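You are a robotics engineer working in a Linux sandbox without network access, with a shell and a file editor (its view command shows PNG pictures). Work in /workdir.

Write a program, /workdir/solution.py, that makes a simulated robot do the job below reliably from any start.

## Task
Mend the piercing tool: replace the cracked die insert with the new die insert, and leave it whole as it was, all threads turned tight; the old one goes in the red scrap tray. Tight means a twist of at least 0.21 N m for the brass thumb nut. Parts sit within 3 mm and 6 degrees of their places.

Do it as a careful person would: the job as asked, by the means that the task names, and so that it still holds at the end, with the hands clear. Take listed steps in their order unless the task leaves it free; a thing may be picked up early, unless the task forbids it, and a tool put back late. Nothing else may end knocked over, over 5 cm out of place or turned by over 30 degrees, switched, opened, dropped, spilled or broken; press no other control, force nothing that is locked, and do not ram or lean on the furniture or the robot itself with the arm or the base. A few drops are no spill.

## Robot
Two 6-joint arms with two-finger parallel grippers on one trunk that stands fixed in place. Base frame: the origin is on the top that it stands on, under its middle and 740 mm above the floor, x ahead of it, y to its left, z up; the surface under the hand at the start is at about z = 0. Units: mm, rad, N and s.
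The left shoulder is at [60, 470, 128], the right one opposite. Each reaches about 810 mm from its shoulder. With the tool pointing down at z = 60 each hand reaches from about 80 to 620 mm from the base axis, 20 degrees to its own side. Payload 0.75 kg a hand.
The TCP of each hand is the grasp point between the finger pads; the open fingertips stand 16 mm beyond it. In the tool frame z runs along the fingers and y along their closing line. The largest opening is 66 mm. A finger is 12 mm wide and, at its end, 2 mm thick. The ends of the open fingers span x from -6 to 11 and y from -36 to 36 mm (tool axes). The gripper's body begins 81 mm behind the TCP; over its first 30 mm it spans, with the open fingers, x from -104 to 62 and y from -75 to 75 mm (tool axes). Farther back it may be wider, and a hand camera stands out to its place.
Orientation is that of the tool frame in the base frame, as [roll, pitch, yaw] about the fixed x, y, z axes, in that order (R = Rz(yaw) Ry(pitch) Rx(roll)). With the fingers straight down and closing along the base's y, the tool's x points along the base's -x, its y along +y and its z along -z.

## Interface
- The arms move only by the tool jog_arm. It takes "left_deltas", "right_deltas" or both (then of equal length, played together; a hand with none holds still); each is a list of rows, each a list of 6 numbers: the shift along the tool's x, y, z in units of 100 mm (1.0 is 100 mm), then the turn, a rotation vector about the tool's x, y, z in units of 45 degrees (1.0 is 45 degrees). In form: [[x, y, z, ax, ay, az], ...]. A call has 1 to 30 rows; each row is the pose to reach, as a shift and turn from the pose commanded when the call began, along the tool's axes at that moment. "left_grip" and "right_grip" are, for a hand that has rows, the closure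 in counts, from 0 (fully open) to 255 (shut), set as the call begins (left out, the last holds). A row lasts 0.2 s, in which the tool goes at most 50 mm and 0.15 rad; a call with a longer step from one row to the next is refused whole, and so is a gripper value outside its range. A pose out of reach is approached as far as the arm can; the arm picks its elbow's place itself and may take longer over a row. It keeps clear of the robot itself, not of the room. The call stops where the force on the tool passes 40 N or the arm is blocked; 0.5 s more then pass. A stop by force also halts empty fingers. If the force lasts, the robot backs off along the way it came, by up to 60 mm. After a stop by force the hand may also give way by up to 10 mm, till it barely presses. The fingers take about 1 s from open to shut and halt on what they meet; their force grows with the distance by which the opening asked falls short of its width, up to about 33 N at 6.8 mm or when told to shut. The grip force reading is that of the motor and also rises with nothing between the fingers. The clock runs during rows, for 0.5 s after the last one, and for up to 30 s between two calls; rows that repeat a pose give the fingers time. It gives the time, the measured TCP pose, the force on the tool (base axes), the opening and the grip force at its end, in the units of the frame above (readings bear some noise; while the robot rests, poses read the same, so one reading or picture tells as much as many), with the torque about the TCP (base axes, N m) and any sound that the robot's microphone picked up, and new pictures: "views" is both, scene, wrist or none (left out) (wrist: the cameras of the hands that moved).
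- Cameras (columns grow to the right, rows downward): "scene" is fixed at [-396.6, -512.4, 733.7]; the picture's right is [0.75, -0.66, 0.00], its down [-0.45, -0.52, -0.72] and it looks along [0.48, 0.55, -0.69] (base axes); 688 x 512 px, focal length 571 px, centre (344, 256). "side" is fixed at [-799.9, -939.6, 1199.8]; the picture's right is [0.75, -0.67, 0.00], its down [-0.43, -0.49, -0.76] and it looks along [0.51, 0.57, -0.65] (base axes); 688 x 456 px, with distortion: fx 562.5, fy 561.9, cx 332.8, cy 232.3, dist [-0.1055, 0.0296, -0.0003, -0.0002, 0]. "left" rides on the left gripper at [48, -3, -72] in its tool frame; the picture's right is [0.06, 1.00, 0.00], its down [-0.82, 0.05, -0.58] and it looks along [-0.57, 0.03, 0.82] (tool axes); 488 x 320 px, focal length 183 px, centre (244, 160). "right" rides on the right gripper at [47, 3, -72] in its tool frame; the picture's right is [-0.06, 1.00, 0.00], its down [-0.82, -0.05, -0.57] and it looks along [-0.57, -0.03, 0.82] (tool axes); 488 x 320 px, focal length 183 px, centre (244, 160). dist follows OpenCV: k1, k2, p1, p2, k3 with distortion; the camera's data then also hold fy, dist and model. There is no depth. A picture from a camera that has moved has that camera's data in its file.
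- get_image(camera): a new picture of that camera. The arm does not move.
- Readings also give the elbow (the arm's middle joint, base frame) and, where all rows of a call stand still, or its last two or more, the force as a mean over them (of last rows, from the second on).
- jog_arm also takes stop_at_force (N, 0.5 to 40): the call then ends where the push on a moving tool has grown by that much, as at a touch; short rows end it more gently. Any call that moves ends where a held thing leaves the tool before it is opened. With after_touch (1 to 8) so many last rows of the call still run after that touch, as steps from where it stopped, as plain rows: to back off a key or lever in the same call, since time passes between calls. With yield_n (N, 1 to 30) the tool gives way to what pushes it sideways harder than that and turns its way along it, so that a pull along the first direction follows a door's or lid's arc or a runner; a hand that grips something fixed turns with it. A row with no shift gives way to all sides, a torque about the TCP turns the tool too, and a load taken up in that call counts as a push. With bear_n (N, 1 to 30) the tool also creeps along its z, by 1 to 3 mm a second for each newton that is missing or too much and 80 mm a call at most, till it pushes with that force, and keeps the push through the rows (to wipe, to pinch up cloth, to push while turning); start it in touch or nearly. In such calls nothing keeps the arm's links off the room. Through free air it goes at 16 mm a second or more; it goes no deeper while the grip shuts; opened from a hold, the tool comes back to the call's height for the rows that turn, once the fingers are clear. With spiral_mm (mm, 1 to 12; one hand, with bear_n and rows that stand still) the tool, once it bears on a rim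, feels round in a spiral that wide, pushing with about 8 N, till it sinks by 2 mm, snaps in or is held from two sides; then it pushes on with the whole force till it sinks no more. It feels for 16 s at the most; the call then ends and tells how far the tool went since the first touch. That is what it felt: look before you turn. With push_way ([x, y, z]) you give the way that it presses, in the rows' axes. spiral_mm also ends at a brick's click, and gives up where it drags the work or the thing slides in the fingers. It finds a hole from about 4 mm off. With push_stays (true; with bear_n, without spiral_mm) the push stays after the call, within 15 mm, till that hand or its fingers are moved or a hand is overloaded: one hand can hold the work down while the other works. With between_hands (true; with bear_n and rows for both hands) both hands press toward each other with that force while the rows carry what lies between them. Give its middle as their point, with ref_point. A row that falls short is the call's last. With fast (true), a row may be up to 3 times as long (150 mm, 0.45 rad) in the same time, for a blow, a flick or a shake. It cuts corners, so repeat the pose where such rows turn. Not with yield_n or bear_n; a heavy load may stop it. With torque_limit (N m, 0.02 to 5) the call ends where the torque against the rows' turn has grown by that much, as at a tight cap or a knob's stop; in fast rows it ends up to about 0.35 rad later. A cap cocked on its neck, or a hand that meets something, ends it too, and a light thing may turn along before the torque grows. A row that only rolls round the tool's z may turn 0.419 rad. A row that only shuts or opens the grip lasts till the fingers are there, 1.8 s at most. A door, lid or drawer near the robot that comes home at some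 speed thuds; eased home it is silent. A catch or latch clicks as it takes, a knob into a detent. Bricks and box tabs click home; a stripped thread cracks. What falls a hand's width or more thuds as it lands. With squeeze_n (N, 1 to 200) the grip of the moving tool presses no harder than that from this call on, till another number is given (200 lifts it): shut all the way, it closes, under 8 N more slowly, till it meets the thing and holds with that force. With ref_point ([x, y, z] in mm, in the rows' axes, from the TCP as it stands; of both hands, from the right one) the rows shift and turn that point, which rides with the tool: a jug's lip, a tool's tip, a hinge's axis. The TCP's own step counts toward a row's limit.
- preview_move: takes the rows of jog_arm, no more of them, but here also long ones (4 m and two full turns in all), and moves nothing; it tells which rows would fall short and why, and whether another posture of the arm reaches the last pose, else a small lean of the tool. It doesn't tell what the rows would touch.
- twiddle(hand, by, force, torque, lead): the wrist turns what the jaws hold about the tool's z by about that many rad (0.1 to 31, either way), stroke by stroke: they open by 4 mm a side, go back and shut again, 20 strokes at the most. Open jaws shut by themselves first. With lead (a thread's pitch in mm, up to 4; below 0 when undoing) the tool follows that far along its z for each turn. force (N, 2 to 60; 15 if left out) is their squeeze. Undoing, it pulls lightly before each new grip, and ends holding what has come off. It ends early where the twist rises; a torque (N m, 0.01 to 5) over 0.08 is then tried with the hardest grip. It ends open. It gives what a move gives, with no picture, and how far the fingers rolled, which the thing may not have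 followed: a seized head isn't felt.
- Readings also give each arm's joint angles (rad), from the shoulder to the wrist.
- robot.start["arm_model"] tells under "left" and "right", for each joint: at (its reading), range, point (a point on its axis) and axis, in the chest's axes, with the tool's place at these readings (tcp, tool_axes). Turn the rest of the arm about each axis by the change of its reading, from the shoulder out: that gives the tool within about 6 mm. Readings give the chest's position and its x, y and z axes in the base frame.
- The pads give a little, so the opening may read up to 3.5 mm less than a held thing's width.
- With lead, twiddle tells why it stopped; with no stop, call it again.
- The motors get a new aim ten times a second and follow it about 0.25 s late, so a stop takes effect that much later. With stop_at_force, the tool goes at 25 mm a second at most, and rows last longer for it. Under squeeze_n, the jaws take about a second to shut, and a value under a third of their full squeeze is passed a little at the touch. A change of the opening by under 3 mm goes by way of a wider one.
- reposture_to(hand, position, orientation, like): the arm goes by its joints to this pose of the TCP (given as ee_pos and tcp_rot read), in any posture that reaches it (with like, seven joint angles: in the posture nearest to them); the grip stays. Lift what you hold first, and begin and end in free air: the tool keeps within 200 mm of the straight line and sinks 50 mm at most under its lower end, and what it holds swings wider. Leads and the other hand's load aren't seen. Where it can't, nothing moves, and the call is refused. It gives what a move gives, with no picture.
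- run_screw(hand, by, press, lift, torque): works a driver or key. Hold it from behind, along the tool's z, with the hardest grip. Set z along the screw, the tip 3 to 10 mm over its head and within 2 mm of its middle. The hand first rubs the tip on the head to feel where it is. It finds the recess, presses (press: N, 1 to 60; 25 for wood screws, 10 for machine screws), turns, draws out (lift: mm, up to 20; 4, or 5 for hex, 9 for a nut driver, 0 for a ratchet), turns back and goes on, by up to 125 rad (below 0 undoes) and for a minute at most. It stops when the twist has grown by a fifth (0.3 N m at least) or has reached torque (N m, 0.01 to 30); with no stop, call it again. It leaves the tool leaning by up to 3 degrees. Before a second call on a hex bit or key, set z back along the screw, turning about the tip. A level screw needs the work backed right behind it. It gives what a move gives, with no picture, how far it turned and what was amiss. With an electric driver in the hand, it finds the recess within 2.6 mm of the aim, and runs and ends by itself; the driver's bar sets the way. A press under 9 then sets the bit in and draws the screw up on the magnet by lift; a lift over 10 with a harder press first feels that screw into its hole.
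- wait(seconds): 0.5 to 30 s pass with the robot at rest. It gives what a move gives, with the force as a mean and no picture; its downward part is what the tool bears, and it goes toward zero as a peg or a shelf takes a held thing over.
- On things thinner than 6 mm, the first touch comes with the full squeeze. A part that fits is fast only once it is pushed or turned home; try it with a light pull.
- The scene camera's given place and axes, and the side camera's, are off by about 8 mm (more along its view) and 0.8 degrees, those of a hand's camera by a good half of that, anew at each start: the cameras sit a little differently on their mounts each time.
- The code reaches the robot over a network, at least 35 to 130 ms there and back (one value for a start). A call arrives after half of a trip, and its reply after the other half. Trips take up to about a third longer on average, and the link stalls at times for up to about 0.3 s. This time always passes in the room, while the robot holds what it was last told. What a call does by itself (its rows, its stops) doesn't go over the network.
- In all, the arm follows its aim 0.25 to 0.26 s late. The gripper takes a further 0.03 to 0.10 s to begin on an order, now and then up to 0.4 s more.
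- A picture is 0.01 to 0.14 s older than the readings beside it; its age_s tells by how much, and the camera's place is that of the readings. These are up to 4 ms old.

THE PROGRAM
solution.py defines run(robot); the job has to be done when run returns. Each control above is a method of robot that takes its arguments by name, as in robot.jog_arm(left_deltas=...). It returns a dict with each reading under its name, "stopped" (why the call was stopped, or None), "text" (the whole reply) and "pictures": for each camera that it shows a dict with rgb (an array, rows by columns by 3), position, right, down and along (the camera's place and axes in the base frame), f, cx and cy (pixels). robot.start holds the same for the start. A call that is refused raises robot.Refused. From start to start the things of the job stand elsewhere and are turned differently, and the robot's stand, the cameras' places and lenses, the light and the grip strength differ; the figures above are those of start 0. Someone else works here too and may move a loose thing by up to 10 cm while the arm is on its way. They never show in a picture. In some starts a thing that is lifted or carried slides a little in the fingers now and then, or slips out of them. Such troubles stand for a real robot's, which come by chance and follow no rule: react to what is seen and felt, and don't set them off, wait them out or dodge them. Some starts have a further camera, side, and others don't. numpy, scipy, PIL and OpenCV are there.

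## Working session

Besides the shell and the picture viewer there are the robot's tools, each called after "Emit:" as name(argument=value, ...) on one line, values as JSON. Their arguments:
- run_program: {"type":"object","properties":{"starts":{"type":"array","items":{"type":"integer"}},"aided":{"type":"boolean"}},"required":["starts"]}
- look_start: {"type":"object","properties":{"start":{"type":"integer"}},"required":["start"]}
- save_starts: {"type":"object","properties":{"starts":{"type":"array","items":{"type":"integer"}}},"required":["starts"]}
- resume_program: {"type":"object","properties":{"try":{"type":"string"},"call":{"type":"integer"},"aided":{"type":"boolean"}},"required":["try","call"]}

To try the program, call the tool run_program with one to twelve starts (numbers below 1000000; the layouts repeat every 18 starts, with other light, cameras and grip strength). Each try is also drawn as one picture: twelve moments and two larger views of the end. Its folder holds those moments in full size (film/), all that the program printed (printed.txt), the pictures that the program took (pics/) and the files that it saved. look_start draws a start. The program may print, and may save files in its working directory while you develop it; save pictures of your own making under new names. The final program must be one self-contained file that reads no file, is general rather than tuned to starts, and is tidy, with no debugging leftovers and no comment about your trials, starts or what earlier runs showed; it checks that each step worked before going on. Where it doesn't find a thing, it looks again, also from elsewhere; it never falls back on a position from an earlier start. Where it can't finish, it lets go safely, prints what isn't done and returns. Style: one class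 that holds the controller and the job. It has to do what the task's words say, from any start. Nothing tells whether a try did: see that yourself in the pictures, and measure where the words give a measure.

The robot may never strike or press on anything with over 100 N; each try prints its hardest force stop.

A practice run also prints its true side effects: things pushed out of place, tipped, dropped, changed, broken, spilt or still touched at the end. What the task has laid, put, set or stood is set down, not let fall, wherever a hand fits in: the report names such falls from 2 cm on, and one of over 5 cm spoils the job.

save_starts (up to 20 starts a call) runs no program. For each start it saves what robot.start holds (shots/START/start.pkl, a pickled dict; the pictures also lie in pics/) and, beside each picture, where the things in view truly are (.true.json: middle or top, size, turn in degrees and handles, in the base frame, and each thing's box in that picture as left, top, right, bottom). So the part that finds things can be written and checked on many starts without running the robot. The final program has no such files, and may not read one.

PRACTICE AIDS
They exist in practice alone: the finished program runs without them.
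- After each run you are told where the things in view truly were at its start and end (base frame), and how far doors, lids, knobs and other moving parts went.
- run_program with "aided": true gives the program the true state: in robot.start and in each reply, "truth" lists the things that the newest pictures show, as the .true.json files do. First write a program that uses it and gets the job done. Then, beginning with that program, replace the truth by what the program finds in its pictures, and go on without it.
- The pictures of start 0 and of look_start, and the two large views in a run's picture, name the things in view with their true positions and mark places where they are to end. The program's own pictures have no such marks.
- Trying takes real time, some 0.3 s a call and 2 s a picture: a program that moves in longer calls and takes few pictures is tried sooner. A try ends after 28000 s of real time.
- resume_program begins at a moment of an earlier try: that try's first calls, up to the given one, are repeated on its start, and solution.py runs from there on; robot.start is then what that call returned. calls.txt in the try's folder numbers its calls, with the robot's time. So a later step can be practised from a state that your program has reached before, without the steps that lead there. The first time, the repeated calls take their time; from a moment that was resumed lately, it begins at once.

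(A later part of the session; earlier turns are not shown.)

```bash
cd /workdir && cat src/g_control.py src/h_plan.py src/e_parts.py
```

```text
# ---------------------------------------------------------------- controller and job

FINGERS_DOWN = pose(turn=(np.pi, 0, 0))
PAD = np.array([4.0, 0.0, 9.0])
WIDE_OPEN = 66.0
# A part picked up at a righting lean can be set down a quarter turn nearer to upright.
RIGHTING_LEANS = (40, -50, 130, -140)
LEANS = RIGHTING_LEANS + tuple(side + lean for side in (0, 90, -90, 180) for lean in (0, -15, 15, -30, 30))
DEAD_BAND = np.array([1.8, 1.2, 1.1, 2.2, 2.6, 2.6]) / 1000
LEAST_TURN = np.array([0.5, 1.8, 0.8, 1.0, 0.8, 2.0]) / 1000
JOINT_GIVE = np.array([0, 4.0, 2.0, 0, 0, 0]) / 1e6
ARM_WEIGHT = 10.5
ARM_FRICTION = 9.2
POSE_SPREAD = np.r_[[0.025, 0.012, 0.012, 0.05, 0.025, 0.08], [0.4] * 3, [0.004] * 3, [7.0, 7.0, 2.0]]
DRIFT_SPREAD = np.r_[[0.5] * 3, [0.003] * 3]
MOUNT_SPREAD = [3, 3, 6, 0.005, 0.005, 0.005]
CAMERA_SPREAD = [6, 6, 10, 0.012, 0.012, 0.012]
ELBOW_ROOM = 20.0
PLAY = 14.0
NUT_OPENING = 42.0
TIGHT = 0.4


def hand_at(x, y, z, yaw):
    """Fingers down, the tool's x (the camera's side) toward the yaw."""
    return flat(x, y, z, yaw) @ FINGERS_DOWN


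def width_in(part, in_hand):
    """A part's width along the fingers' closing line."""
    return np.ptp(apply(in_hand, part.shape.edges[:, :3])[:, 1])


def grasp_on(part, T, turn, lean):
    """The hand's pose on a part that lies at T, turned and leant by so many degrees, the fingertips off the ground."""
    hand = T @ hand_at(0, 0, part.grip, turn * DEG) @ pose(PAD, (0, lean * DEG, 0)) @ pose(-PAD)
    spare = apply(hand, FINGER_EDGES[0])[:, 2].min() - bounds(part.shape, T)[0, 2]
    return inv(T) @ raised(hand, max(1.5 - spare, 0))


class Mender:
    """Does the job. InterruptedError means that a step has to be tried again, RuntimeError that it can't be done."""

    def __init__(self, robot):
        self.robot = robot
        self.arms = [self.make_arm(name) for name in ("left", "right")]
        self.note(robot.start)
        self.cameras = [Record(name=name, given=make_view(picture).T, T=make_view(picture).T, match=0.0)
                        for name, picture in robot.start["pictures"].items() if name not in ("left", "right")]
        self.tool = make_thing("piercing tool", BASE, BLUE, 2)
        self.holder = make_thing("punch holder", HOLDER, DARK, 4)
        self.tray = make_thing("scrap tray", TRAY, RED, 2)
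        self.leaflet = make_thing("leaflet", LEAFLET, PAPER, 1, merit=0.0, wanted=True)
        self.punch, self.nuts, self.plate, self.old, self.new = make_parts()
        self.parts = [self.punch, *self.nuts, self.plate, self.old, self.new]
        self.things = [self.tool, self.holder, self.tray, self.leaflet, *self.parts]
        for part in self.parts[:-1]:
            part.host = self.tool
            self.set_seated(part, True)

    def make_arm(self, name):
        chain = make_chain(self.robot.start, name)
        spread = np.r_[POSE_SPREAD, DRIFT_SPREAD]
        mount = inv(self.reading(self.robot.start, name)) @ make_view(self.robot.start["pictures"][name]).T
        return Record(name=name, chain=chain, shoulder=chain.points[1], read=chain.tcp, slack=np.zeros(6),
                      errors=np.zeros(len(spread)), doubt=np.diag(spread ** 2), nominal=mount, mount=mount,
                      mounts=[], load=None, located=False, resting=False)

    # ------------------------------------------------------------ where the hands and the things are

    @staticmethod
    def reading(reply, name):
        turn = Rotation.from_euler("xyz", reply[name + "_tcp_rot"])
        return pose(reply[name + "_ee_pos"], turn.as_rotvec())

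    def note(self, reply):
        for arm in self.arms:
            read = self.reading(reply, arm.name)
            travel = norm(difference(read, arm.read) * (1, 1, 1, 60, 60, 60))
            keep = np.r_[np.ones(len(POSE_SPREAD)), np.full(6, np.exp(-travel / 80))]
            arm.errors = arm.errors * keep
            arm.doubt = arm.doubt * np.outer(keep, keep) + np.diag(
                (1 - keep ** 2) * np.r_[POSE_SPREAD, DRIFT_SPREAD] ** 2)
            angles = np.array(reply[arm.name + "_joint angles"])[JOINTS]
            exact = solve_joints(arm.chain, read, angles)
            arm.read, arm.q = read, angles if exact is None else exact
            arm.opening = reply[arm.name + "_opening"]
            arm.twist = -read[:3, 2] @ reply[arm.name + "_moment"]
        return reply

    def error_map(self, arm, q):
        """How joint offsets, the camera's mount, the stand and drift put the hand off its reading."""
        T, J, _ = forward(arm.chain, q)
        return np.c_[J, np.kron(np.eye(2), T[:3, :3]), np.eye(6)[:, :3], np.eye(6)]

    def tcp(self, arm):
        """Where the hand truly is."""
        return nudged(arm.read, self.error_map(arm, arm.q) @ arm.errors)

    def place_of(self, thing):
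        for arm in self.arms:
            if arm.load is thing:
                return self.tcp(arm) @ thing.in_hand
        return self.tool.T @ thing.seat if thing.seated else thing.T

    def set_seated(self, part, seated):
        part.seated = seated
        self.tool.shape = join(BASE, *[placed(one.shape, one.seat) for one in self.parts if one.seated])
        self.tool.height = self.tool.shape.edges[:, 2].max()

    def others(self, *left_out):
        """The things with a known place of their own."""
        return [thing for thing in self.things
                if thing.T is not None and not thing.seated and all(thing is not one for one in left_out)]

    # ------------------------------------------------------------ moving

    def wrist_turn(self, arm, T):
        home = arm.shoulder - T[:3, 3]
        return wrap(yaw_of(T) - np.arctan2(home[1], home[0]))

    def path(self, arm, corners, step):
        """Poses along straight lines, turning the way that keeps the wrist within its range."""
        poses = corners[:1]
        for start, goal in zip(corners, corners[1:]):
            turn = wrap(yaw_of(goal) - yaw_of(start))
            turn += 2 * np.pi * round((self.wrist_turn(arm, goal) - self.wrist_turn(arm, start) - turn) / (2 * np.pi))
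            lean = six(inv(start) @ flat(0, 0, 0, -turn) @ goal)[3:]
            change = np.r_[goal[:3, 3] - start[:3, 3], 0, 0, turn]
            n = int(np.ceil(1.25 * max(norm(change[:3]) / step, np.hypot(turn, norm(lean)) / 0.11, 0.1)))
            shares = np.arange(1, n + 1) / n
            poses += [nudged(start @ pose(turn=lean * share), change * share)
                      for share in shares * (1 + 3 * shares - 2 * shares ** 2) / 2]
        return poses

    def give(self, arm, q):
        """The angles by which the joints sag under the arm and its load, and within which friction holds them."""
        lever, load = -forward(arm.chain, q)[1][2] * JOINT_GIVE, arm.load.weight if arm.load else 0
        return Record(sag=lever * (ARM_WEIGHT + load), band=DEAD_BAND + np.abs(lever) * (ARM_FRICTION + 0.3 * load))

    def commanded(self, arm):
        return forward(arm.chain, arm.q + arm.slack - self.give(arm, arm.q).sag)[0]

    def take_load(self, arm, part):
        before = self.give(arm, arm.q).sag
        if arm.load:
            arm.load.T = self.place_of(arm.load)
        arm.load = part
        arm.slack = arm.slack + self.give(arm, arm.q).sag - before

    def joints_for(self, arm, goal, q):
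        """The joint readings at which the true hand is at the goal, or as near as the arm's length lets it."""
        aim = nudged(goal, -self.error_map(arm, q) @ arm.errors)
        wrist = apply(aim @ inv(arm.chain.tcp), arm.chain.points[4]) - arm.shoulder
        length = norm(np.diff(arm.chain.points[[1, 2, 4]], axis=0)).sum()
        angles = solve_joints(arm.chain, shifted(aim, unit(wrist) * min(length - 2 - norm(wrist), 0)), q)
        if angles is None:
            raise InterruptedError("the %s arm can't take a pose" % arm.name)
        return angles

    def follow(self, arm, path, opening=None, touching=False):
        """Lead the true hand along the poses, feeding each joint's friction forward and easing off at the end."""
        q, led, turned_at, way = arm.q, arm.q, arm.q, np.zeros(6)
        give = self.give(arm, q)
        slack, aims = np.clip(arm.slack, -give.band, give.band), [q + arm.slack - give.sag]
        for goal in path:
            q = self.joints_for(arm, goal, q)
            give = self.give(arm, q)
            turns = (np.abs(q - led) > LEAST_TURN) & (np.sign(q - led) != way)
            turned_at, way = np.where(turns, led, turned_at), np.where(turns, np.sign(q - led), way)
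            slack = np.where(way != 0, way * give.band, slack)
            led = np.where((q - led) * way > 0, q, led)
            aims.extend(np.linspace(aims[-1], led + slack - give.sag, 2 + turns[1])[1:])
        eased = slack * ((1, 0, 0, 1, 0, 1) if touching else 1)
        aims = aims[1:] + [aims[-1]] * 3 + [aims[-1] - eased]
        while aims:
            back, count = inv(self.commanded(arm)), len(aims) if len(aims) <= 30 else 22
            reply = self.jog(arm, [six(back @ forward(arm.chain, aim)[0]) for aim in aims[:count]], opening)
            aims = aims[count:]
            if reply["stopped"] or aims and "out of reach" in reply["text"]:
                raise InterruptedError("the %s arm was stopped: %s" % (arm.name, reply["stopped"] or "out of reach"))
        if not touching:
            trust = np.interp((arm.q - turned_at) * way, (0, 0.003, 0.02, 0.1), (0, 0.4, 0.5, 0.7))
            ahead = np.clip(arm.slack + eased, -1.2 * give.band - 0.002, 1.2 * give.band + 0.002)
            arm.slack = trust * slack + (1 - trust) * ahead - eased

    def jog(self, arm, rows, opening=None, **options):
        """Play rows (mm, rad), keep track of how far the command lies ahead of the joints, and watch the load."""
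        commanded = self.commanded(arm) @ pose(rows[-1][:3], rows[-1][3:])
        options[arm.name + "_deltas"] = (np.array(rows) / ROW_UNITS).tolist()
        if opening is not None:
            options[arm.name + "_grip"] = int(round(255 * (1 - min(opening / WIDE_OPEN, 1))))
        reply = self.note(self.robot.jog_arm(**options))
        aim = solve_joints(arm.chain, commanded, arm.q)
        reset = reply["stopped"] or aim is None or "out of reach" in reply["text"]
        arm.slack = np.zeros(6) if reset else aim - arm.q + self.give(arm, arm.q).sag
        arm.resting = False
        part = arm.load
        if part and arm.opening < 12:
            self.take_load(arm, None)
            part.sure, part.fallen = False, True
            raise InterruptedError("the %s slipped out of the fingers" % part.name)
        return reply

    def move(self, arm, *goals, step=8.0, **options):
        self.follow(arm, self.path(arm, [self.tcp(arm), *goals], step)[1:], **options)

    def settle(self, arm, goal):
        """Close in on a goal, unless the hand stands on something."""
        for within in (0.9, 0.9, 1.3, 1.8):
            if norm(difference(goal, self.tcp(arm)) * (1, 1, 0.6, 25, 25, 25)) > within:
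                self.move(arm, goal, step=4)
            if (self.tcp(arm) - goal)[2, 3] > 4:
                return

    def relax(self, arm):
        """Stop pressing: bring the command back to where the hand is."""
        self.jog(arm, [six(inv(self.commanded(arm)) @ forward(arm.chain, arm.q)[0])] * 2)

    def grip(self, arm, opening):
        self.jog(arm, np.zeros((3, 6)), opening)

    def roll(self, arm, angle, sink=0.0, step=0.41, **options):
        count = int(np.ceil(abs(angle) / step)) or 1
        return self.jog(arm, np.outer(np.arange(1, count + 1) / count, (0, 0, sink, 0, 0, angle)), **options)

    def push(self, arm, goal, way, within, wiggles=(1.4,)):
        """Go up (way 1) or down (-1) to a goal that may lie beyond a touch; where the hand sticks, wiggle it lightly.

        Returns by how much it falls short."""
        self.move(arm, goal, step=2, touching=True)
        for radius in wiggles:
            short = way * (goal - self.tcp(arm))[2, 3]
            if short > within:
                eased = raised(goal, way * min(3.2 - short, 0) * (way < 0))
                self.follow(arm, [shifted(eased, radius * side) for side in ROUND] + [goal], touching=True)
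        return way * (goal - self.tcp(arm))[2, 3]

    # ------------------------------------------------------------ keeping clear

    def balls(self, opening, part=None, in_hand=None):
        points = apply(in_hand, part.shape.edges[::7, :3]) if part else np.zeros((0, 3))
        return np.r_[hand_balls(opening), np.c_[points, np.zeros(len(points))]]

    def present_balls(self, arm):
        return self.balls(arm.opening, arm.load, arm.load.in_hand) if arm.load else self.balls(WIDE_OPEN)

    def room(self, arm, poses, balls, left_out=()):
        """The arm's posture at each pose, its gap to all things and how far its elbow sticks out behind the stand."""
        body = posture(arm.chain, np.array(poses), balls)
        unseen = [thing.height for thing in self.things if thing.T is None and not thing.seated
                  and (thing is not self.leaflet or thing.wanted)]
        ground = max(unseen) if unseen else np.where(body.radii > 20, 0, -np.inf)
        obstacles = [(thing.shape, thing.T) for thing in self.others(arm.load, *left_out)]
        obstacles += [(join(*MAST), np.eye(4)), (FOOT_BERTH, flat(*arm.shoulder[:2]))]
        gaps = [clearance(shape, T, body.centres, body.radii) for shape, T in obstacles]
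        body.gap = np.min(gaps + [body.centres[..., 2] - body.radii - ground], (0, 2))
        body.behind = np.maximum(np.abs(body.elbow[:, 1]) - abs(arm.shoulder[1]) - ELBOW_ROOM, 0)
        return body

    def comfort(self, arm, poses, balls, left_out=(), lifts=(0,)):
        """How well the arm can be at each pose and the given heights above it; below zero it can't."""
        body = self.room(arm, [raised(T, lift) for lift in lifts for T in poses], balls, left_out)
        merit = (120 + np.minimum(body.gap, 4 * body.gap - 15) - 0.4 * body.behind - body.turn
                 - 200 / np.maximum(body.spare, 4))
        return np.where((body.gap > -2) & (body.spare > 4), merit, -1).reshape(len(lifts), -1).min(0)

    def travel(self, arm, goal):
        """Go to the goal by the shortest of many ways that keeps clear of everything."""
        start, balls = self.tcp(arm), self.present_balls(arm)
        across = unit(np.cross(UP, goal[:3, 3] - start[:3, 3]))
        ways = [[]]
        for z in (65, 85, 105, 125, 150, 180, 220, 270, 315):
            a, b = raised(start, z - start[2, 3]), raised(goal, z - goal[2, 3])
            between = self.path(arm, [a, b], 40)
            ways += [[a], [b], [a, b]]
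            for middle in (shifted(between[len(between) // 2], side * across) for side in (-140, -60, 60, 140)):
                ways += [[middle], [a, middle], [middle, b], [a, middle, b]]
        ways.sort(key=lambda way: norm(np.diff(np.array([start, *way, goal])[:, :3, 3], axis=0)).sum())
        best = Record(fault=np.inf)
        for way in ways:
            poses = np.array(self.path(arm, [start, *way, goal], 16))
            body = self.room(arm, poses, balls)
            wanted = np.min([body.gap[end] + 0.15 * norm(poses[:, :3, 3] - poses[end, :3, 3]) for end in (0, -1)], 0)
            fault = ((np.minimum(wanted, MARGIN) - body.gap).max() + body.behind.max() - body.behind[[0, -1]].max()
                     + 5 * max(min(2, body.spare[0]) - body.spare.min(), 0)
                     + max(min(20, *body.spare[[0, -1]]) - body.spare.min(), 0) / 2)
            if fault < best.fault - 1:
                best = Record(fault=fault, way=way, body=body)
            if fault < 3:
                break
        if best.body.gap.min() < min(0, *best.body.gap[[0, -1]]) - 3:
            raise InterruptedError("the %s arm has no clear way" % arm.name)
        self.move(arm, *best.way, goal, step=12 if best.body.behind.max() > 5 else 30,
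                  opening=None if arm.load else WIDE_OPEN)

    def rest(self, arm):
        """Take an arm out of the other's way."""
        if not arm.resting:
            bearings = -np.sign(arm.shoulder[1]) * np.array([12, 25]) * DEG
            poses = [flat(*arm.shoulder[:2], 0, bearing) @ hand_at(reach, 0, z, np.pi)
                     for z in (190, 315) for reach in (310, 260) for bearing in bearings]
            self.travel(arm, poses[np.argmax(self.comfort(arm, poses, self.present_balls(arm)).round())])
            arm.resting = True

    def use(self, arm):
        for other in self.arms:
            if other is not arm:
                self.rest(other)
        if self.tool.sure and not arm.located and not self.visit(self.tool, [arm]):
            raise InterruptedError("the %s hand's camera doesn't find the tool" % arm.name)

# ---------------------------------------------------------------- the things (origin under the middle)

PITCH = 1.25
THREAD = 7.0
STUDS = (-55.0, 55.0)
DOWELS = (-18.0, 18.0)
HEXAGON = 12.65 * np.c_[np.cos(np.arange(0.5, 6) * np.pi / 3), np.sin(np.arange(0.5, 6) * np.pi / 3)]
STUD = join(cylinder(11.05, 25, 47), cylinder(4.05, 47, 70.6), cylinder(3, 70.6, 73.2))
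BASE = join(box(160, 89.5, 0, 23.5), hole(5.4, 25), *[placed(STUD, flat(x, 0)) for x in STUDS],
            *[box(22.4, 24.4, 0, 6, x) for x in (-91.2, 91.2)], *[hole(4.35, 9.4, x) for x in (-92.5, 92.5)])
INSERT = join(box(56, 36, 0, 18), hole(4.9, 18), *[hole(3, 18, x) for x in DOWELS])
PLATE = join(box(140, 36, 0, 12), hole(5.1, 12), *[hole(4.35, 12, x) for x in STUDS])
NUT = join(cylinder(9, 0, 5.7), cylinder(14.6, 5.7, 15.1), hole(4.2, 16), hole(4.2, 0))
PUNCH = join(cylinder(4.5, 0, 15), cylinder(10.6, 15, 31.2), prism(HEXAGON, 31.2, 47), prism(0.825 * HEXAGON, 40, 49))
HOLDER = join(box(50, 50, 0, 19.6), hole(6, 19.6))
TRAY = prism([(x * 64 + 11 * np.cos(a), y * 44 + 11 * np.sin(a))
              for k, (x, y) in enumerate([(1, 1), (-1, 1), (-1, -1), (1, -1)])
              for a in (k + np.array([0, 0.5, 1])) * np.pi / 2], 1, 29.5)
TRAY.solids = [np.r_[TRAY.solids[0], [cut]]
               for cut in ((1, 0, 0, -72), (-1, 0, 0, -72), (0, 1, 0, -52), (0, -1, 0, -52), (0, 0, 1, 4))]

# The leaflet leans on its stand and shows eight blue drawings (place on the sheet, height, darkness).
LEAFLET = placed(prism([(-96, 0), (96, 0), (37, 265)], -210, 210), flat(0, 0, 0, np.pi / 2) @ pose(turn=(np.pi / 2, 0, 0)))
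DRAWINGS = [(-143, 202, 40, 1.1), (-43, 187, 42, 0.45), (53, 177, 76, 0.45), (157, 195, 66, 0.5),
            (-150, 49, 52, 0.45), (-50, 51, 54, 0.45), (52, 70, 52, 1.1), (155, 67, 44, 1.1)]
SHEET = np.mgrid[-200:201:10, 10:241:10, 0:1].reshape(3, -1).T
INK = sum(darkness * np.exp(-norm((SHEET[:, :2] - (x, y)) @ [[1, 0.25], [0, 1]] / (44, height / 2)) ** 4)
          for x, y, height, darkness in DRAWINGS)
INK_SPOTS = apply(pose((0, -96, 2), (1.107, 0, 0)), SHEET)

# Lower and upper bounds of warmth, greenness and brightness.
BLUE = ((-3, -0.4, -2.2), (-0.3, 0.4, 0.1))
PALE_BLUE = ((-3, -0.25, -2.2), (-0.14, 0.2, 0.1))
RED = ((0.5, -2, -2), (4, -0.2, 0.1))
BRASS = ((0.3, 0.02, -2), (4, 1.5, 0.5))
BROWN = ((0.1, -0.4, -2.2), (1.2, 0.1, -0.2))
SLATE = ((-0.3, -0.2, -1.8), (0.12, 0.05, -0.2))
DARK = ((-0.3, -0.2, -3), (0.2, 0.15, -0.45))
BLACK = ((-0.15, -0.2, -4), (0.3, 0.2, -0.85))
STEEL = ((-0.25, -0.12, -0.85), (0.12, 0.12, 0.6))
PAPER = ((-0.15, -0.15, -0.8), (0.25, 0.15, 0.5))


def make_thing(name, shape, colour, folds, tilts=(), coloured=0.35, **handling):
    """Tilts (degrees about x and y) are the ways it may lie after a fall; so much of it is seen to be coloured."""
    return Record(name=name, shape=shape, colour=colour, symmetry=2 * np.pi / folds, height=shape.edges[:, 2].max(),
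                  stances=[grounded(shape, np.r_[tilt, 0] * DEG) for tilt in ((0, 0), *tilts)],
                  coloured=coloured, T=None, last=None, sure=False, seated=False, fallen=False, host=None, tried=[], **handling)


def make_parts():
    """Each part with its seat in the tool, the pins that guide it there over its lead, and how it is gripped."""
    toppled, propped = [(0, 90), (0, 180)], [(0, 15), (0, 30)]
    punch = make_thing("punch", PUNCH, RED, 6, toppled, 0.1, seat=flat(0, 0, 44), lead=15, pins=(0,), fits=(0,),
                       grip=45.5, grasps=range(30, 360, 60), weight=1.0)
    nuts = [make_thing(which + " thumb nut", NUT, BRASS, 360, toppled + [(0, 45), (0, 135)], seat=flat(x, 0, 59), lead=7,
                       pins=(0,), fits=range(0, 360, 30), grip=18.5, grasps=range(0, 360, 30), weight=0.6,
                       rise=0.0, engaged=THREAD + 1.4)
            for which, x in zip(("first", "second"), STUDS)]
    plate = make_thing("stripper plate", PLATE, SLATE, 2, propped, seat=flat(0, 0, 47), lead=26, pins=STUDS, fits=(0,),
                       grip=18, grasps=(0, 180), weight=4.6)
    old, new = (make_thing(which + " die insert", INSERT, colour, 2, propped + [(90, 0)], seat=flat(0, 0, 25), lead=9,
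                           pins=DOWELS, fits=(0, 180), grip=20, grasps=(0, 180), weight=2.7)
                for which, colour in (("cracked", BROWN), ("new", STEEL)))
    return punch, nuts, plate, old, new
```

```bash
cd /workdir && cat src/i_see.py src/d_arm.py devx.py rec.py
```

```text
    # ------------------------------------------------------------ seeing

    def mask_robot(self, view, arms):
        shapes = MAST + [placed(shape, flat(*arm.shoulder[:2])) for shape in ARM_FOOT for arm in self.arms]
        for shape in shapes:
            cover(view, apply(inv(view.T), shape.edges[::4, :3]))
        for arm in arms:
            body = posture(arm.chain, self.tcp(arm)[None], hand_balls(arm.opening))
            for centre, radius in zip(apply(inv(view.T), body.centres[0]), body.radii):
                cover(view, centre + radius * ROUND)

    def aim(self, view, shape, least):
        """Correct a fixed camera's pose, for all its views, on a shape whose place is known. The best match counts."""
        camera = view.camera
        found = register(view, shape, inv(camera.given), np.eye(4), CAMERA_SPREAD, reach=30)
        if found.score - least > camera.match and found.support > 60:
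            camera.T[:], camera.match = inv(found.T), found.score - least

    def fixed_view(self, camera, reply):
        view = make_view(reply["pictures"][camera.name])
        view.camera, view.T, view.field = camera, camera.T, ((200, 0), 500)
        self.aim(view, join(*MAST), 0.7)
        self.mask_robot(view, self.arms)
        return view

    def fixed_views(self):
        return [self.fixed_view(camera, self.robot.get_image(camera=camera.name)) for camera in self.cameras]

    def hand_view(self, arm, reply):
        """A picture of a hand's camera; the first ones tell from the open fingers how it sits on the hand."""
        view = make_view(reply["pictures"][arm.name])
        if len(arm.mounts) < 5 and arm.opening > 60:
            found = fit(view, finger_shape(arm.opening), inv(arm.nominal), np.eye(4), MOUNT_SPREAD,
                        reaches=(24, 16, 10, 6, 4, 2, 1.5))
            if found.score > 0.75:
                arm.mounts.append(six(inv(found.T @ arm.nominal)))
                arm.mount = arm.nominal @ pose(*np.median(arm.mounts, 0).reshape(2, 3))
        view.T = self.tcp(arm) @ arm.mount
        view.field = (view.T[:2, 3] + 0.5 * view.T[2, 3] * view.T[:2, 2], 1.3 * view.T[2, 3])
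        mask_fingers(view, arm.mount, arm.opening)
        self.mask_robot(view, [other for other in self.arms if other is not arm])
        return view

    def blockers(self, view, thing):
        return [(other.shape, inv(view.T) @ self.place_of(other)) for other in self.others(thing) if other.sure]

    def look(self, arm):
        """Take a picture with a hand's camera; where it shows the tool, it tells the hand's true pose."""
        view = self.hand_view(arm, self.robot.get_image(camera=arm.name))
        view.located = False
        if self.tool.T is not None:
            hand, H = self.tcp(arm), self.error_map(arm, arm.q)
            spread = 2.5 * np.sqrt(np.diag(H @ arm.doubt @ H.T)) + 2 * DRIFT_SPREAD
            found = register(view, self.tool.shape, inv(view.T) @ self.tool.T, inv(view.T) @ pose(hand[:3, 3]),
                             spread, self.blockers(view, self.tool), 20 if arm.located else 45)
            if found.score > 0.6 and found.support > 90:
                miss = difference(self.tool.T @ inv(arm.mount @ found.T), hand)
                if not self.tool.sure and norm(miss[:2]) > 14:
                    # More than an arm is ever off: the far picture has misplaced the tool.
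                    self.tool.T = shifted(self.tool.T, -miss[:3] * (1, 1, 0))
                    miss[:2] = 0
                info = 0.3 * min(found.support / 300, 1) ** 2 * found.info + np.diag(0.01 / spread ** 2)
                noise = np.linalg.inv(info) + np.diag(DRIFT_SPREAD ** 2) / 10
                gain = arm.doubt @ H.T @ np.linalg.inv(H @ arm.doubt @ H.T + noise)
                arm.errors = arm.errors + gain @ miss
                arm.doubt = arm.doubt - gain @ H @ arm.doubt
                view.T = self.tcp(arm) @ arm.mount
                view.located = arm.located = True
        return view

    def measure(self, view, thing):
        """Correct a thing's place from a near picture. Returns whether it shows the thing about there."""
        bottom, propped = bounds(thing.shape, thing.T)[0, 2], np.abs(thing.T[2, :3]).max() < 0.999
        T = raised(thing.T, -bottom * (bottom < 2.5))
        spread = (10, 10, 1.5 if bottom < 2.5 else 3, *leeway(thing, T, 0.05 if propped else 0.004))
        found = register(view, thing.shape, inv(view.T) @ T, inv(view.T) @ pose(T[:3, 3]), spread,
                         self.blockers(view, thing), 30)
        if found.score < 0.6 or found.support < 25:
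            return False
        thing.T = squared(thing.shape, view.T @ found.T, 3 * DEG)
        return True

    def inspect(self, arm):
        """Look how the load sits in the fingers, and whether it has slid in them."""
        view, part, back = self.look(arm), arm.load, inv(arm.mount)
        steady, slid = (register(view, part.shape, back @ part.in_hand, back @ pose(PAD), spread)
                        for spread in ((1.5, 0.5, 0.6, 0.004, 0.006, 0.01), (4, 0.7, 4, 0.004, 0.12, 0.01)))
        found = slid if slid.score > steady.score + 0.04 else steady
        if found.score > 0.5:
            part.in_hand = arm.mount @ found.T
        return view

    def spot_leaflet(self, views, weight):
        for found in map(search_leaflet, views):
            if found.merit > 0.64 / min(weight, 1) and found.merit * weight > self.leaflet.merit:
                self.leaflet.merit, self.leaflet.T = found.merit * weight, found.T

    def sightings(self, view, thing):
        """The places in a view where the thing seems to stand on the table and no other is known to."""
        for found in search(view, thing, np.eye(4), *view.field, self.blockers(view, thing)):
            T = inv(view.T) @ upright(raised(found.T, -found.T[2, 3]))
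            T = view.T @ fit(view, thing.shape, T, T, (20, 20, 0.1, 0.001, 0.001, 0.1), begin=inv(view.T) @ found.T).T
            middle = apply(T, [(0, 0, thing.height / 2)])
            taken = any(clearance(other.shape, other.T, middle) < 5 for other in self.others(thing))
            if found.merit > 0.5 and found.support > 10 and not taken:
                yield Record(merit=found.merit, T=upright(T))

    def plausible(self, part, T):
        """Whether a part at T rests on something, and isn't sunk in it."""
        points = apply(T, part.shape.edges[:, :3])
        gaps = np.min([points[:, 2]] + [clearance(one.shape, one.T, points) for one in self.others(part)], 0)
        least, low, high = np.percentile(gaps, (0, 25, 75))
        return least < 6 and low > -5 and high > 4

    def traces(self, view, part, near):
        """The places in a view where a fallen part seems to lie: any way up, on the table or on something near by."""
        for twin in self.parts:
            if twin.colour is part.colour and twin is not part:
                cover(view, apply(inv(view.T) @ self.place_of(twin), twin.shape.edges[:, :3]))
        for stance, z in itertools.product(part.stances, (0, 22, 44, 66)):
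            field = (near[:2, 3], 110) if z else view.field
            for found in search(view, part, raised(stance, z), *field, self.blockers(view, part), 3):
                if found.merit > 0.45 and found.support > 10 and self.plausible(part, found.T):
                    yield found

    def rating(self, views, part, T):
        """How well the views agree that a part is at T."""
        scores = []
        for view in views:
            seen = inv(view.T) @ T
            found = fit(view, part.shape, seen, seen, (2, 2, 2, 0.01, 0.01, 0.03), self.blockers(view, part))
            scores.append(found.score * min(found.support / 50, 1) ** 0.3)
        return (min(scores) + np.mean(scores)) / 2

    def recognise(self, views, part):
        """Tell from near pictures, taken from two sides, how a fallen part lies. Returns whether they show it."""
        offers = [(0.6, None)]
        for guess in [found.T for view in views for found in self.traces(view, part, part.T)]:
            T = fit_jointly(views, part.shape, guess, (8, 8, 8, *leeway(part, np.eye(4), 0.15)), lambda view: self.blockers(view, part))
            level = squared(part.shape, T, 15 * DEG)
            offers += [(self.rating(views, part, one) + bonus, one) for one, bonus in ((T, 0), (level, 0.04 * (level is not T)))
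                       if self.plausible(part, one)]
        T = max(offers, key=lambda offer: offer[0])[1]
        part.T = part.T if T is None else T
        return T is not None

    def free_arms(self):
        return [arm for arm in self.arms if arm.load] or self.arms

    def visit(self, thing, arms):
        """Look at a thing from near by, from two sides if need be. Returns whether it is there."""
        views, top = [], bounds(thing.shape, thing.T)[1, 2]
        best_sight = (0, 0, 1) if thing.fallen else (0, -0.26, 0.966)
        for _ in range(2):
            offers = []
            for arm in arms:
                poses = np.array([hand_at(thing.T[0, 3] + x, thing.T[1, 3] + y, top + z, yaw * DEG)
                                  for x in range(-80, 81, 40) for y in range(-80, 81, 40) for z in (50, 85)
                                  for yaw in range(0, 360, 45)])
                sight = unit(np.array([apply(inv(T @ arm.mount), thing.T[:3, 3]) for T in poses]))
                merit = self.comfort(arm, poses, self.present_balls(arm) + (0, 0, 0, 10))
                merit += (merit > 0) * (0.05 * poses[:, 2, 3] - 40 * norm(sight - best_sight))
                for view in views:
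                    apart = norm(unit((poses @ arm.mount - thing.T)[:, :3, 3]) - unit((view.T - thing.T)[:3, 3]))
                    merit += (merit > 0) * (50 * np.minimum(apart, 0.7) - 3 * arm.resting)
                offers.append((merit.max(), poses[merit.argmax()], arm))
            merit, seen_from, arm = max(offers, key=lambda offer: offer[0])
            if merit < 0:
                return False
            if thing is not self.tool or not thing.sure:
                self.use(arm)
            self.travel(arm, seen_from)
            views.append(self.look(arm))
            if views[-1].located if thing is self.tool else not thing.fallen and self.measure(views[-1], thing):
                return True
        return thing.fallen and self.recognise(views, thing)

    def roam(self, near=None):
        """Pictures from all over the table, those near a given place first."""
        stops = [(arm, flat(*arm.shoulder[:2], 0, -np.sign(arm.shoulder[1]) * bearing * DEG) @ hand_at(reach, 0, 0, np.pi))
                 for arm in self.free_arms() for bearing in (25, 55, 85, 110) for reach in (270, 430)]
        if near is not None:
            stops.sort(key=lambda stop: norm((stop[1] - near)[:2, 3]))
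        for arm, T in stops:
            poses = [raised(T, z) @ flat(0, 0, 0, turn) for z in (190, 140, 315) for turn in (0, -1.2, 1.2)]
            balls = self.present_balls(arm)
            body = self.room(arm, poses, balls)
            clear = (body.gap > 0.8 * MARGIN) & (body.behind == 0) & (body.spare > 4)
            if clear.any():
                self.use(arm)
                self.travel(arm, poses[clear.argmax()])
                yield self.look(arm)

    def locate(self, thing, views=None):
        """Find a thing: first in the fixed cameras' pictures, then from the hands; make sure of it from near by."""
        last = thing.last = thing.last if thing.T is None else thing.T
        tried, thing.T, thing.sure = [], None, False
        for group in itertools.chain([views or self.fixed_views()], ([view] for view in self.roam(last))):
            found = [one for view in group
                     for one in (self.traces(view, thing, last) if thing.fallen else self.sightings(view, thing))]
            found.sort(key=lambda one: (0 if last is None else norm((one.T - last)[:2, 3]) / 1000) - one.merit)
            for one in found[:4] + [Record(T=last)] * thing.fallen:
                if all(norm((one.T - T)[:2, 3]) > (50 if thing.fallen else 10) for T in tried):
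                    tried.append(one.T)
                    thing.T = one.T
                    thing.sure = self.visit(thing, self.free_arms())
                    if thing.sure:
                        return
                    thing.T = None
        raise RuntimeError("the %s is nowhere to be seen" % thing.name)

    def survey(self):
        start = self.robot.start
        views = [self.fixed_view(camera, start) for camera in self.cameras]
        self.spot_leaflet(views, 1.0)
        self.spot_leaflet([self.hand_view(arm, start) for arm in self.arms], 0.9)
        self.withdraw()
        views += self.fixed_views()
        self.spot_leaflet(views[len(self.cameras):], 1.0)
        self.leaflet.wanted = False
        self.locate(self.tool, [view for view in views if view.camera.match] or views)
        doubtful = [view for view in views if view.camera.match < 0.1]
        for view in doubtful:
            self.aim(view, placed(self.tool.shape, self.tool.T), 0.6)
        self.spot_leaflet([view for view in doubtful if view.camera.match], 1.05)
        for thing in (self.tray, self.holder, self.new):
            self.locate(thing, views)
        for part in self.parts:
            part.sure = True

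# ---------------------------------------------------------------- arm kinematics

JOINTS = [0, 1, 3, 4, 5, 6]
ROW_UNITS = np.r_[[100.0] * 3, [np.pi / 4] * 3]


def make_chain(start, hand):
    model = start["arm_model"][hand]
    chest = np.round(start["chest position"])
    tcp = pose(model["tcp"] + chest)
    tcp[:3, :3] = Rotation.from_matrix(np.transpose(model["tool_axes"])).as_matrix()
    return Record(at=np.array(model["at"])[JOINTS], limits=np.array(model["range"])[JOINTS], tcp=tcp,
                  points=np.array(model["point"])[JOINTS] + chest, axes=unit(np.array(model["axis"])[JOINTS]))


def forward(chain, q):
    """Tool pose, Jacobian and the joints' places at the joint angles q."""
    T, points, axes = np.eye(4), np.zeros((6, 3)), np.zeros((6, 3))
    for j, (point, axis, angle) in enumerate(zip(chain.points, chain.axes, q - chain.at)):
        points[j], axes[j] = apply(T, point), T[:3, :3] @ axis
        step = pose(turn=axis * angle)
        step[:3, 3] = point - step[:3, :3] @ point
        T = T @ step
    T = T @ chain.tcp
    return T, np.c_[np.cross(axes, T[:3, 3] - points), axes].T, points


def solve_joints(chain, goal, q):
    """Joint angles near q that reach the goal, or None."""
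    for _ in range(25):
        T, J, _ = forward(chain, q)
        step = np.linalg.lstsq(J, difference(goal, T), rcond=None)[0]
        q = q + step * min(1, 0.6 / max(np.abs(step).max(), 1e-9))
        if np.abs(step).max() < 2e-3:
            return q
    return None


# ---------------------------------------------------------------- the robot's body as balls (x, y, z, radius)

def rod(a, b, count):
    return np.linspace(a, b, count)


GRIPPER = np.r_[rod((0, -50, -101, 28), (0, 50, -101, 28), 5), rod((42, 0, -90, 22), (-85, 0, -104, 24), 6),
                rod((0, 0, -135, 45), (0, 0, -200, 40), 3)]
FINGER = np.r_[rod((5, 0, 11, 5), (3, 4, -12, 10), 4), rod((1, 9, -26, 15), (-5, 21, -65, 26), 3)]
MAST = [cylinder(50, 0, 44.8), placed(cylinder(16, 15, 420), pose((0, 0, 91), (0, -0.32, 0))), cylinder(34, 45, 102)]
ARM_FOOT = [cylinder(107, 0, 20), cylinder(60, 20, 90), cylinder(48, 90, 155), box(130, 74, 0, 45, -135)]
FOOT_BERTH = join(*ARM_FOOT, cylinder(85, 20, 165))


def hand_balls(opening):
    return np.vstack([GRIPPER] + [np.c_[on_finger(FINGER[:, :3], side, opening), FINGER[:, 3]] for side in (-1, 1)])


def posture(chain, poses, balls):
    """For many hand poses at once: the balls of hand and arm, the elbow, the wrist's turn and the reach to spare."""
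    shoulder, axes = chain.points[1], poses[:, :3, :3].swapaxes(1, 2)
    upper, fore, hand = norm(np.diff([*chain.points[[1, 2, 4]], chain.tcp[:3, 3]], axis=0))
    wrist = poses[:, :3, 3] - hand * axes[:, 2]
    span = norm(wrist - shoulder)
    out = unit((wrist - shoulder) * (1, 1, 0))
    rise = np.arcsin((wrist - shoulder)[:, 2] / span) + np.arccos(
        np.clip((upper ** 2 + span ** 2 - fore ** 2) / (2 * upper * span), -1, 1))
    elbow, knee = (shoulder + upper * (np.cos(a)[:, None] * out + np.outer(np.sin(a), UP)) for a in (rise, rise + 0.2))
    links = np.r_[rod(shoulder, knee, 11)[4:], rod(elbow, wrist, 9)[:-1]].swapaxes(0, 1)
    along = unit(wrist - elbow)
    back = np.einsum("nij,nj->in", axes, -along)
    bend = (axes[:, 2] * np.cross(np.cross(UP, out), along)).sum(1)
    turn = np.abs(np.arctan2(back[1], back[0]))
    spare = np.min([upper + fore - span, 100 * (chain.limits[4, 1] - np.arccos(-back[2])),
                    300 * (chain.limits[5, 1] - 0.25 - turn), 600 * (bend - 0.1), -600 * (axes[:, 2, 2] + 0.53)], 0)
    return Record(centres=np.hstack([balls[:, :3] @ axes + poses[:, None, :3, 3], links]),
                  radii=np.r_[balls[:, 3], [24] * 7, 46, [30] * 7], elbow=elbow, turn=turn, spare=spare)


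import time as _time, traceback as _tb
np.set_printoptions(precision=1, suppress=True, linewidth=220)
K6=np.array([1,1,1,57.3,57.3,57.3])
_log=open('dev.txt','w')
def say(*a): print(*a,file=_log,flush=True)
def P4(T): return '(%.1f %.1f %.1f | %.1f)'%(*T[:3,3],yaw_of(T)/DEG)
TN={'punch':'piercing punch','first thumb nut':'brass thumb nut','second thumb nut':'brass thumb nut','scrap tray':'red scrap tray'}
LAST=[]
def _keep(f):
    def g(*a,**k): r=f(*a,**k); LAST.append(r); del LAST[:-40]; return r
    return g
_fit0=fit; register=_keep(register)
class X(Mender):
    vf=open('views.pkl','wb')
    def loc(s,T): return inv(s.tool.T)@T if s.tool.T is not None else T
    def note(s,r):
        super().note(r)
        ex=[l for l in r['text'].split('\n') if not l.startswith(('left_','right_','chest','t:','truth','left joints','right joints','stops so'))]
        if ex: say('   #',s.robot.count,ex)
        return r
    def follow(s,arm,path,*a,**k):
        super().follow(arm,path,*a,**k); say('    ',s.robot.count,'touch' if k.get('touching') else 'move',arm.name[0],len(path),P4(s.loc(path[-1])),'miss',difference(s.loc(s.tcp(arm)),s.loc(path[-1]))*K6,'Fz %.0f'%s.robot.last[arm.name+'_contact_force'][2],'o',arm.opening)
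    def roll(s,arm,angle,*a,**k):
        r=super().roll(arm,angle,*a,**k); say('    ',s.robot.count,'roll %.2f'%angle,P4(s.loc(s.tcp(arm))),'twist %.2f'%arm.twist,'o',arm.opening); return r
    def look(s,arm):
        LAST.clear(); h0=s.tcp(arm); t0=s.tool.T; v=super().look(arm); f=LAST and LAST[0]; s.view=v
        if f: v.miss=difference(t0@inv(arm.mount@f.T),h0)
        say('    ',s.robot.count,'look',arm.name[0],'%.2f %d'%(f.score,f.support) if f else '',v.miss*K6 if v.located else None)
        _pk.dump(dict(n=s.robot.count,hand=arm.name,T=v.T,located=v.located,mount=arm.mount,opening=arm.opening,tool=s.tool.T,tcp=s.tcp(arm),
            things={t.name:(s.place_of(t) if (t.T is not None or t.seated and s.tool.T is not None) else None,t.seated) for t in s.things},load=arm.load and arm.load.name),s.vf); s.vf.flush(); return v
    def true(s,t):
        c=[x for x in s.robot.last.get('truth',[]) if x['name']==TN.get(t.name,t.name)]
        if not c: return ''
        x=min(c,key=lambda x:norm(np.array(x['centre'])-s.place_of(t)[:3,3])); return 'TRUE %s yaw %s tilt %s'%(x['centre'],x['yaw'],x['tilt'])
    def measure(s,view,t,*a,**k):
        r=super().measure(view,t,*a,**k); f=LAST[-1]; say('       measure',t.name,r,'%.2f %d'%(f.score,f.support),f.change*K6,P4(t.T),s.true(t)); return r
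    def inspect(s,arm,*a,**k):
        v=super().inspect(arm,*a,**k); f=LAST[-1] if LAST[-1].score>LAST[-2].score+.04 else LAST[-2]; say('       held %.2f %d'%(f.score,f.support),f.change*K6,'at',arm.load.in_hand[:3,3],s.true(arm.load)); return v
    def gauge_nut(s,arm,nut):
        e=nut.rise; super().gauge_nut(arm,nut); h=nut.rise; say('       nut %.2f -> %.2f'%(e,h),s.true(nut)); return h
    def spot_leaflet(s,*a):
        super().spot_leaflet(*a); say('   leaflet %.2f'%s.leaflet.merit,s.leaflet.T is not None and P4(s.leaflet.T),['%.2f'%c.match for c in s.cameras])
    def sightings(s,view,t,*a,**k):
        r=list(super().sightings(view,t,*a,**k)); say('   sightings',t.name,['%.2f '%o.merit+P4(o.T) for o in r]); return r
    tf=open('traces.pkl','wb')
    def traces(s,view,t,near):
        t0=_time.process_time(); r=sorted(super().traces(view,t,near),key=lambda f:-f.merit)
        say('   traces',s.robot.count,t.name,'f%.0f %.0fs'%(view.f,_time.process_time()-t0),['%.2f %d '%(o.merit,o.support)+'%s t%.0f'%(apply(o.T,(0,0,t.height/2)).round(),np.arccos(o.T[2,2])/DEG) for o in r[:4]])
        _pk.dump(dict(n=s.robot.count,view=dict(image=view.image.astype('f2'),f=view.f,centre=view.centre,T=view.T,size=view.size,masked=view.masked,field=view.field),near=near,part=t.name,close=t.T is not None,
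            others=[(o.name,o.T,o.sure) for o in s.others(t)],seated=[p.name for p in s.parts if p.seated]),s.tf); s.tf.flush(); return r
    def rating(s,v,p,T):
        r=super().rating(v,p,T); s.offers.append((r,T)); return r
    def recognise(s,view,t):
        s.offers=[0]; r=super().recognise(view,t); say('       offers',['%.2f z%.0f t%.0f'%(m,apply(T,(0,0,t.height/2))[2],np.arccos(np.clip(T[2,2],-1,1))/DEG) for m,T in sorted(s.offers[1:],key=lambda o:-o[0])[:6]]); say('       recognise',t.name,r,apply(t.T,(0,0,t.height/2)),'yaw %.0f tilt %.0f'%(yaw_of(t.T)/DEG,np.arccos(np.clip(t.T[2,2],-1,1))/DEG),s.true(t)); return r
def _trace(name):
    def f(s,*a,**k):
        say(s.robot.count,name.upper(),*[x.name if hasattr(x,'name') else x.key if hasattr(x,'key') else P4(s.loc(x)) if name in('travel','set_down') and isinstance(x,np.ndarray) else x if isinstance(x,(int,float,type(None))) else '' for x in a],'cpu %.0f'%_time.process_time())
        try: return getattr(Mender,name)(s,*a,**k)
        except Exception as e:
            if not getattr(e,'told',0): say('!!',s.robot.count,name,repr(e)); e.told=1
            raise
    setattr(X,name,f)
for _n in 'survey locate visit rest travel bring pick put mate set_down let_go screw tighten recover park shove'.split(): _trace(_n)
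import pickle as _pk, atexit as _ae
class Rec:
    """development wrapper: logs every call and reply (pictures without pixels)"""
    def __init__(s,robot):
        s._r=robot; s.start=robot.start; s.Refused=robot.Refused; s._f=open('log.pkl','wb'); s.count=0; s._put('start',{},robot.start)
    def _put(s,name,kw,r):
        r=dict(r); r['pictures']={c:{k:v for k,v in p.items() if k!='rgb'} for c,p in r.get('pictures',{}).items()}
        _pk.dump((s.count,name,kw,r),s._f); s._f.flush()
    def __getattr__(s,name):
        def call(**kw):
            s.count+=1
            r=getattr(s._r,name)(**kw); s._put(name,kw,r); s.last=r; return r
        return call
```

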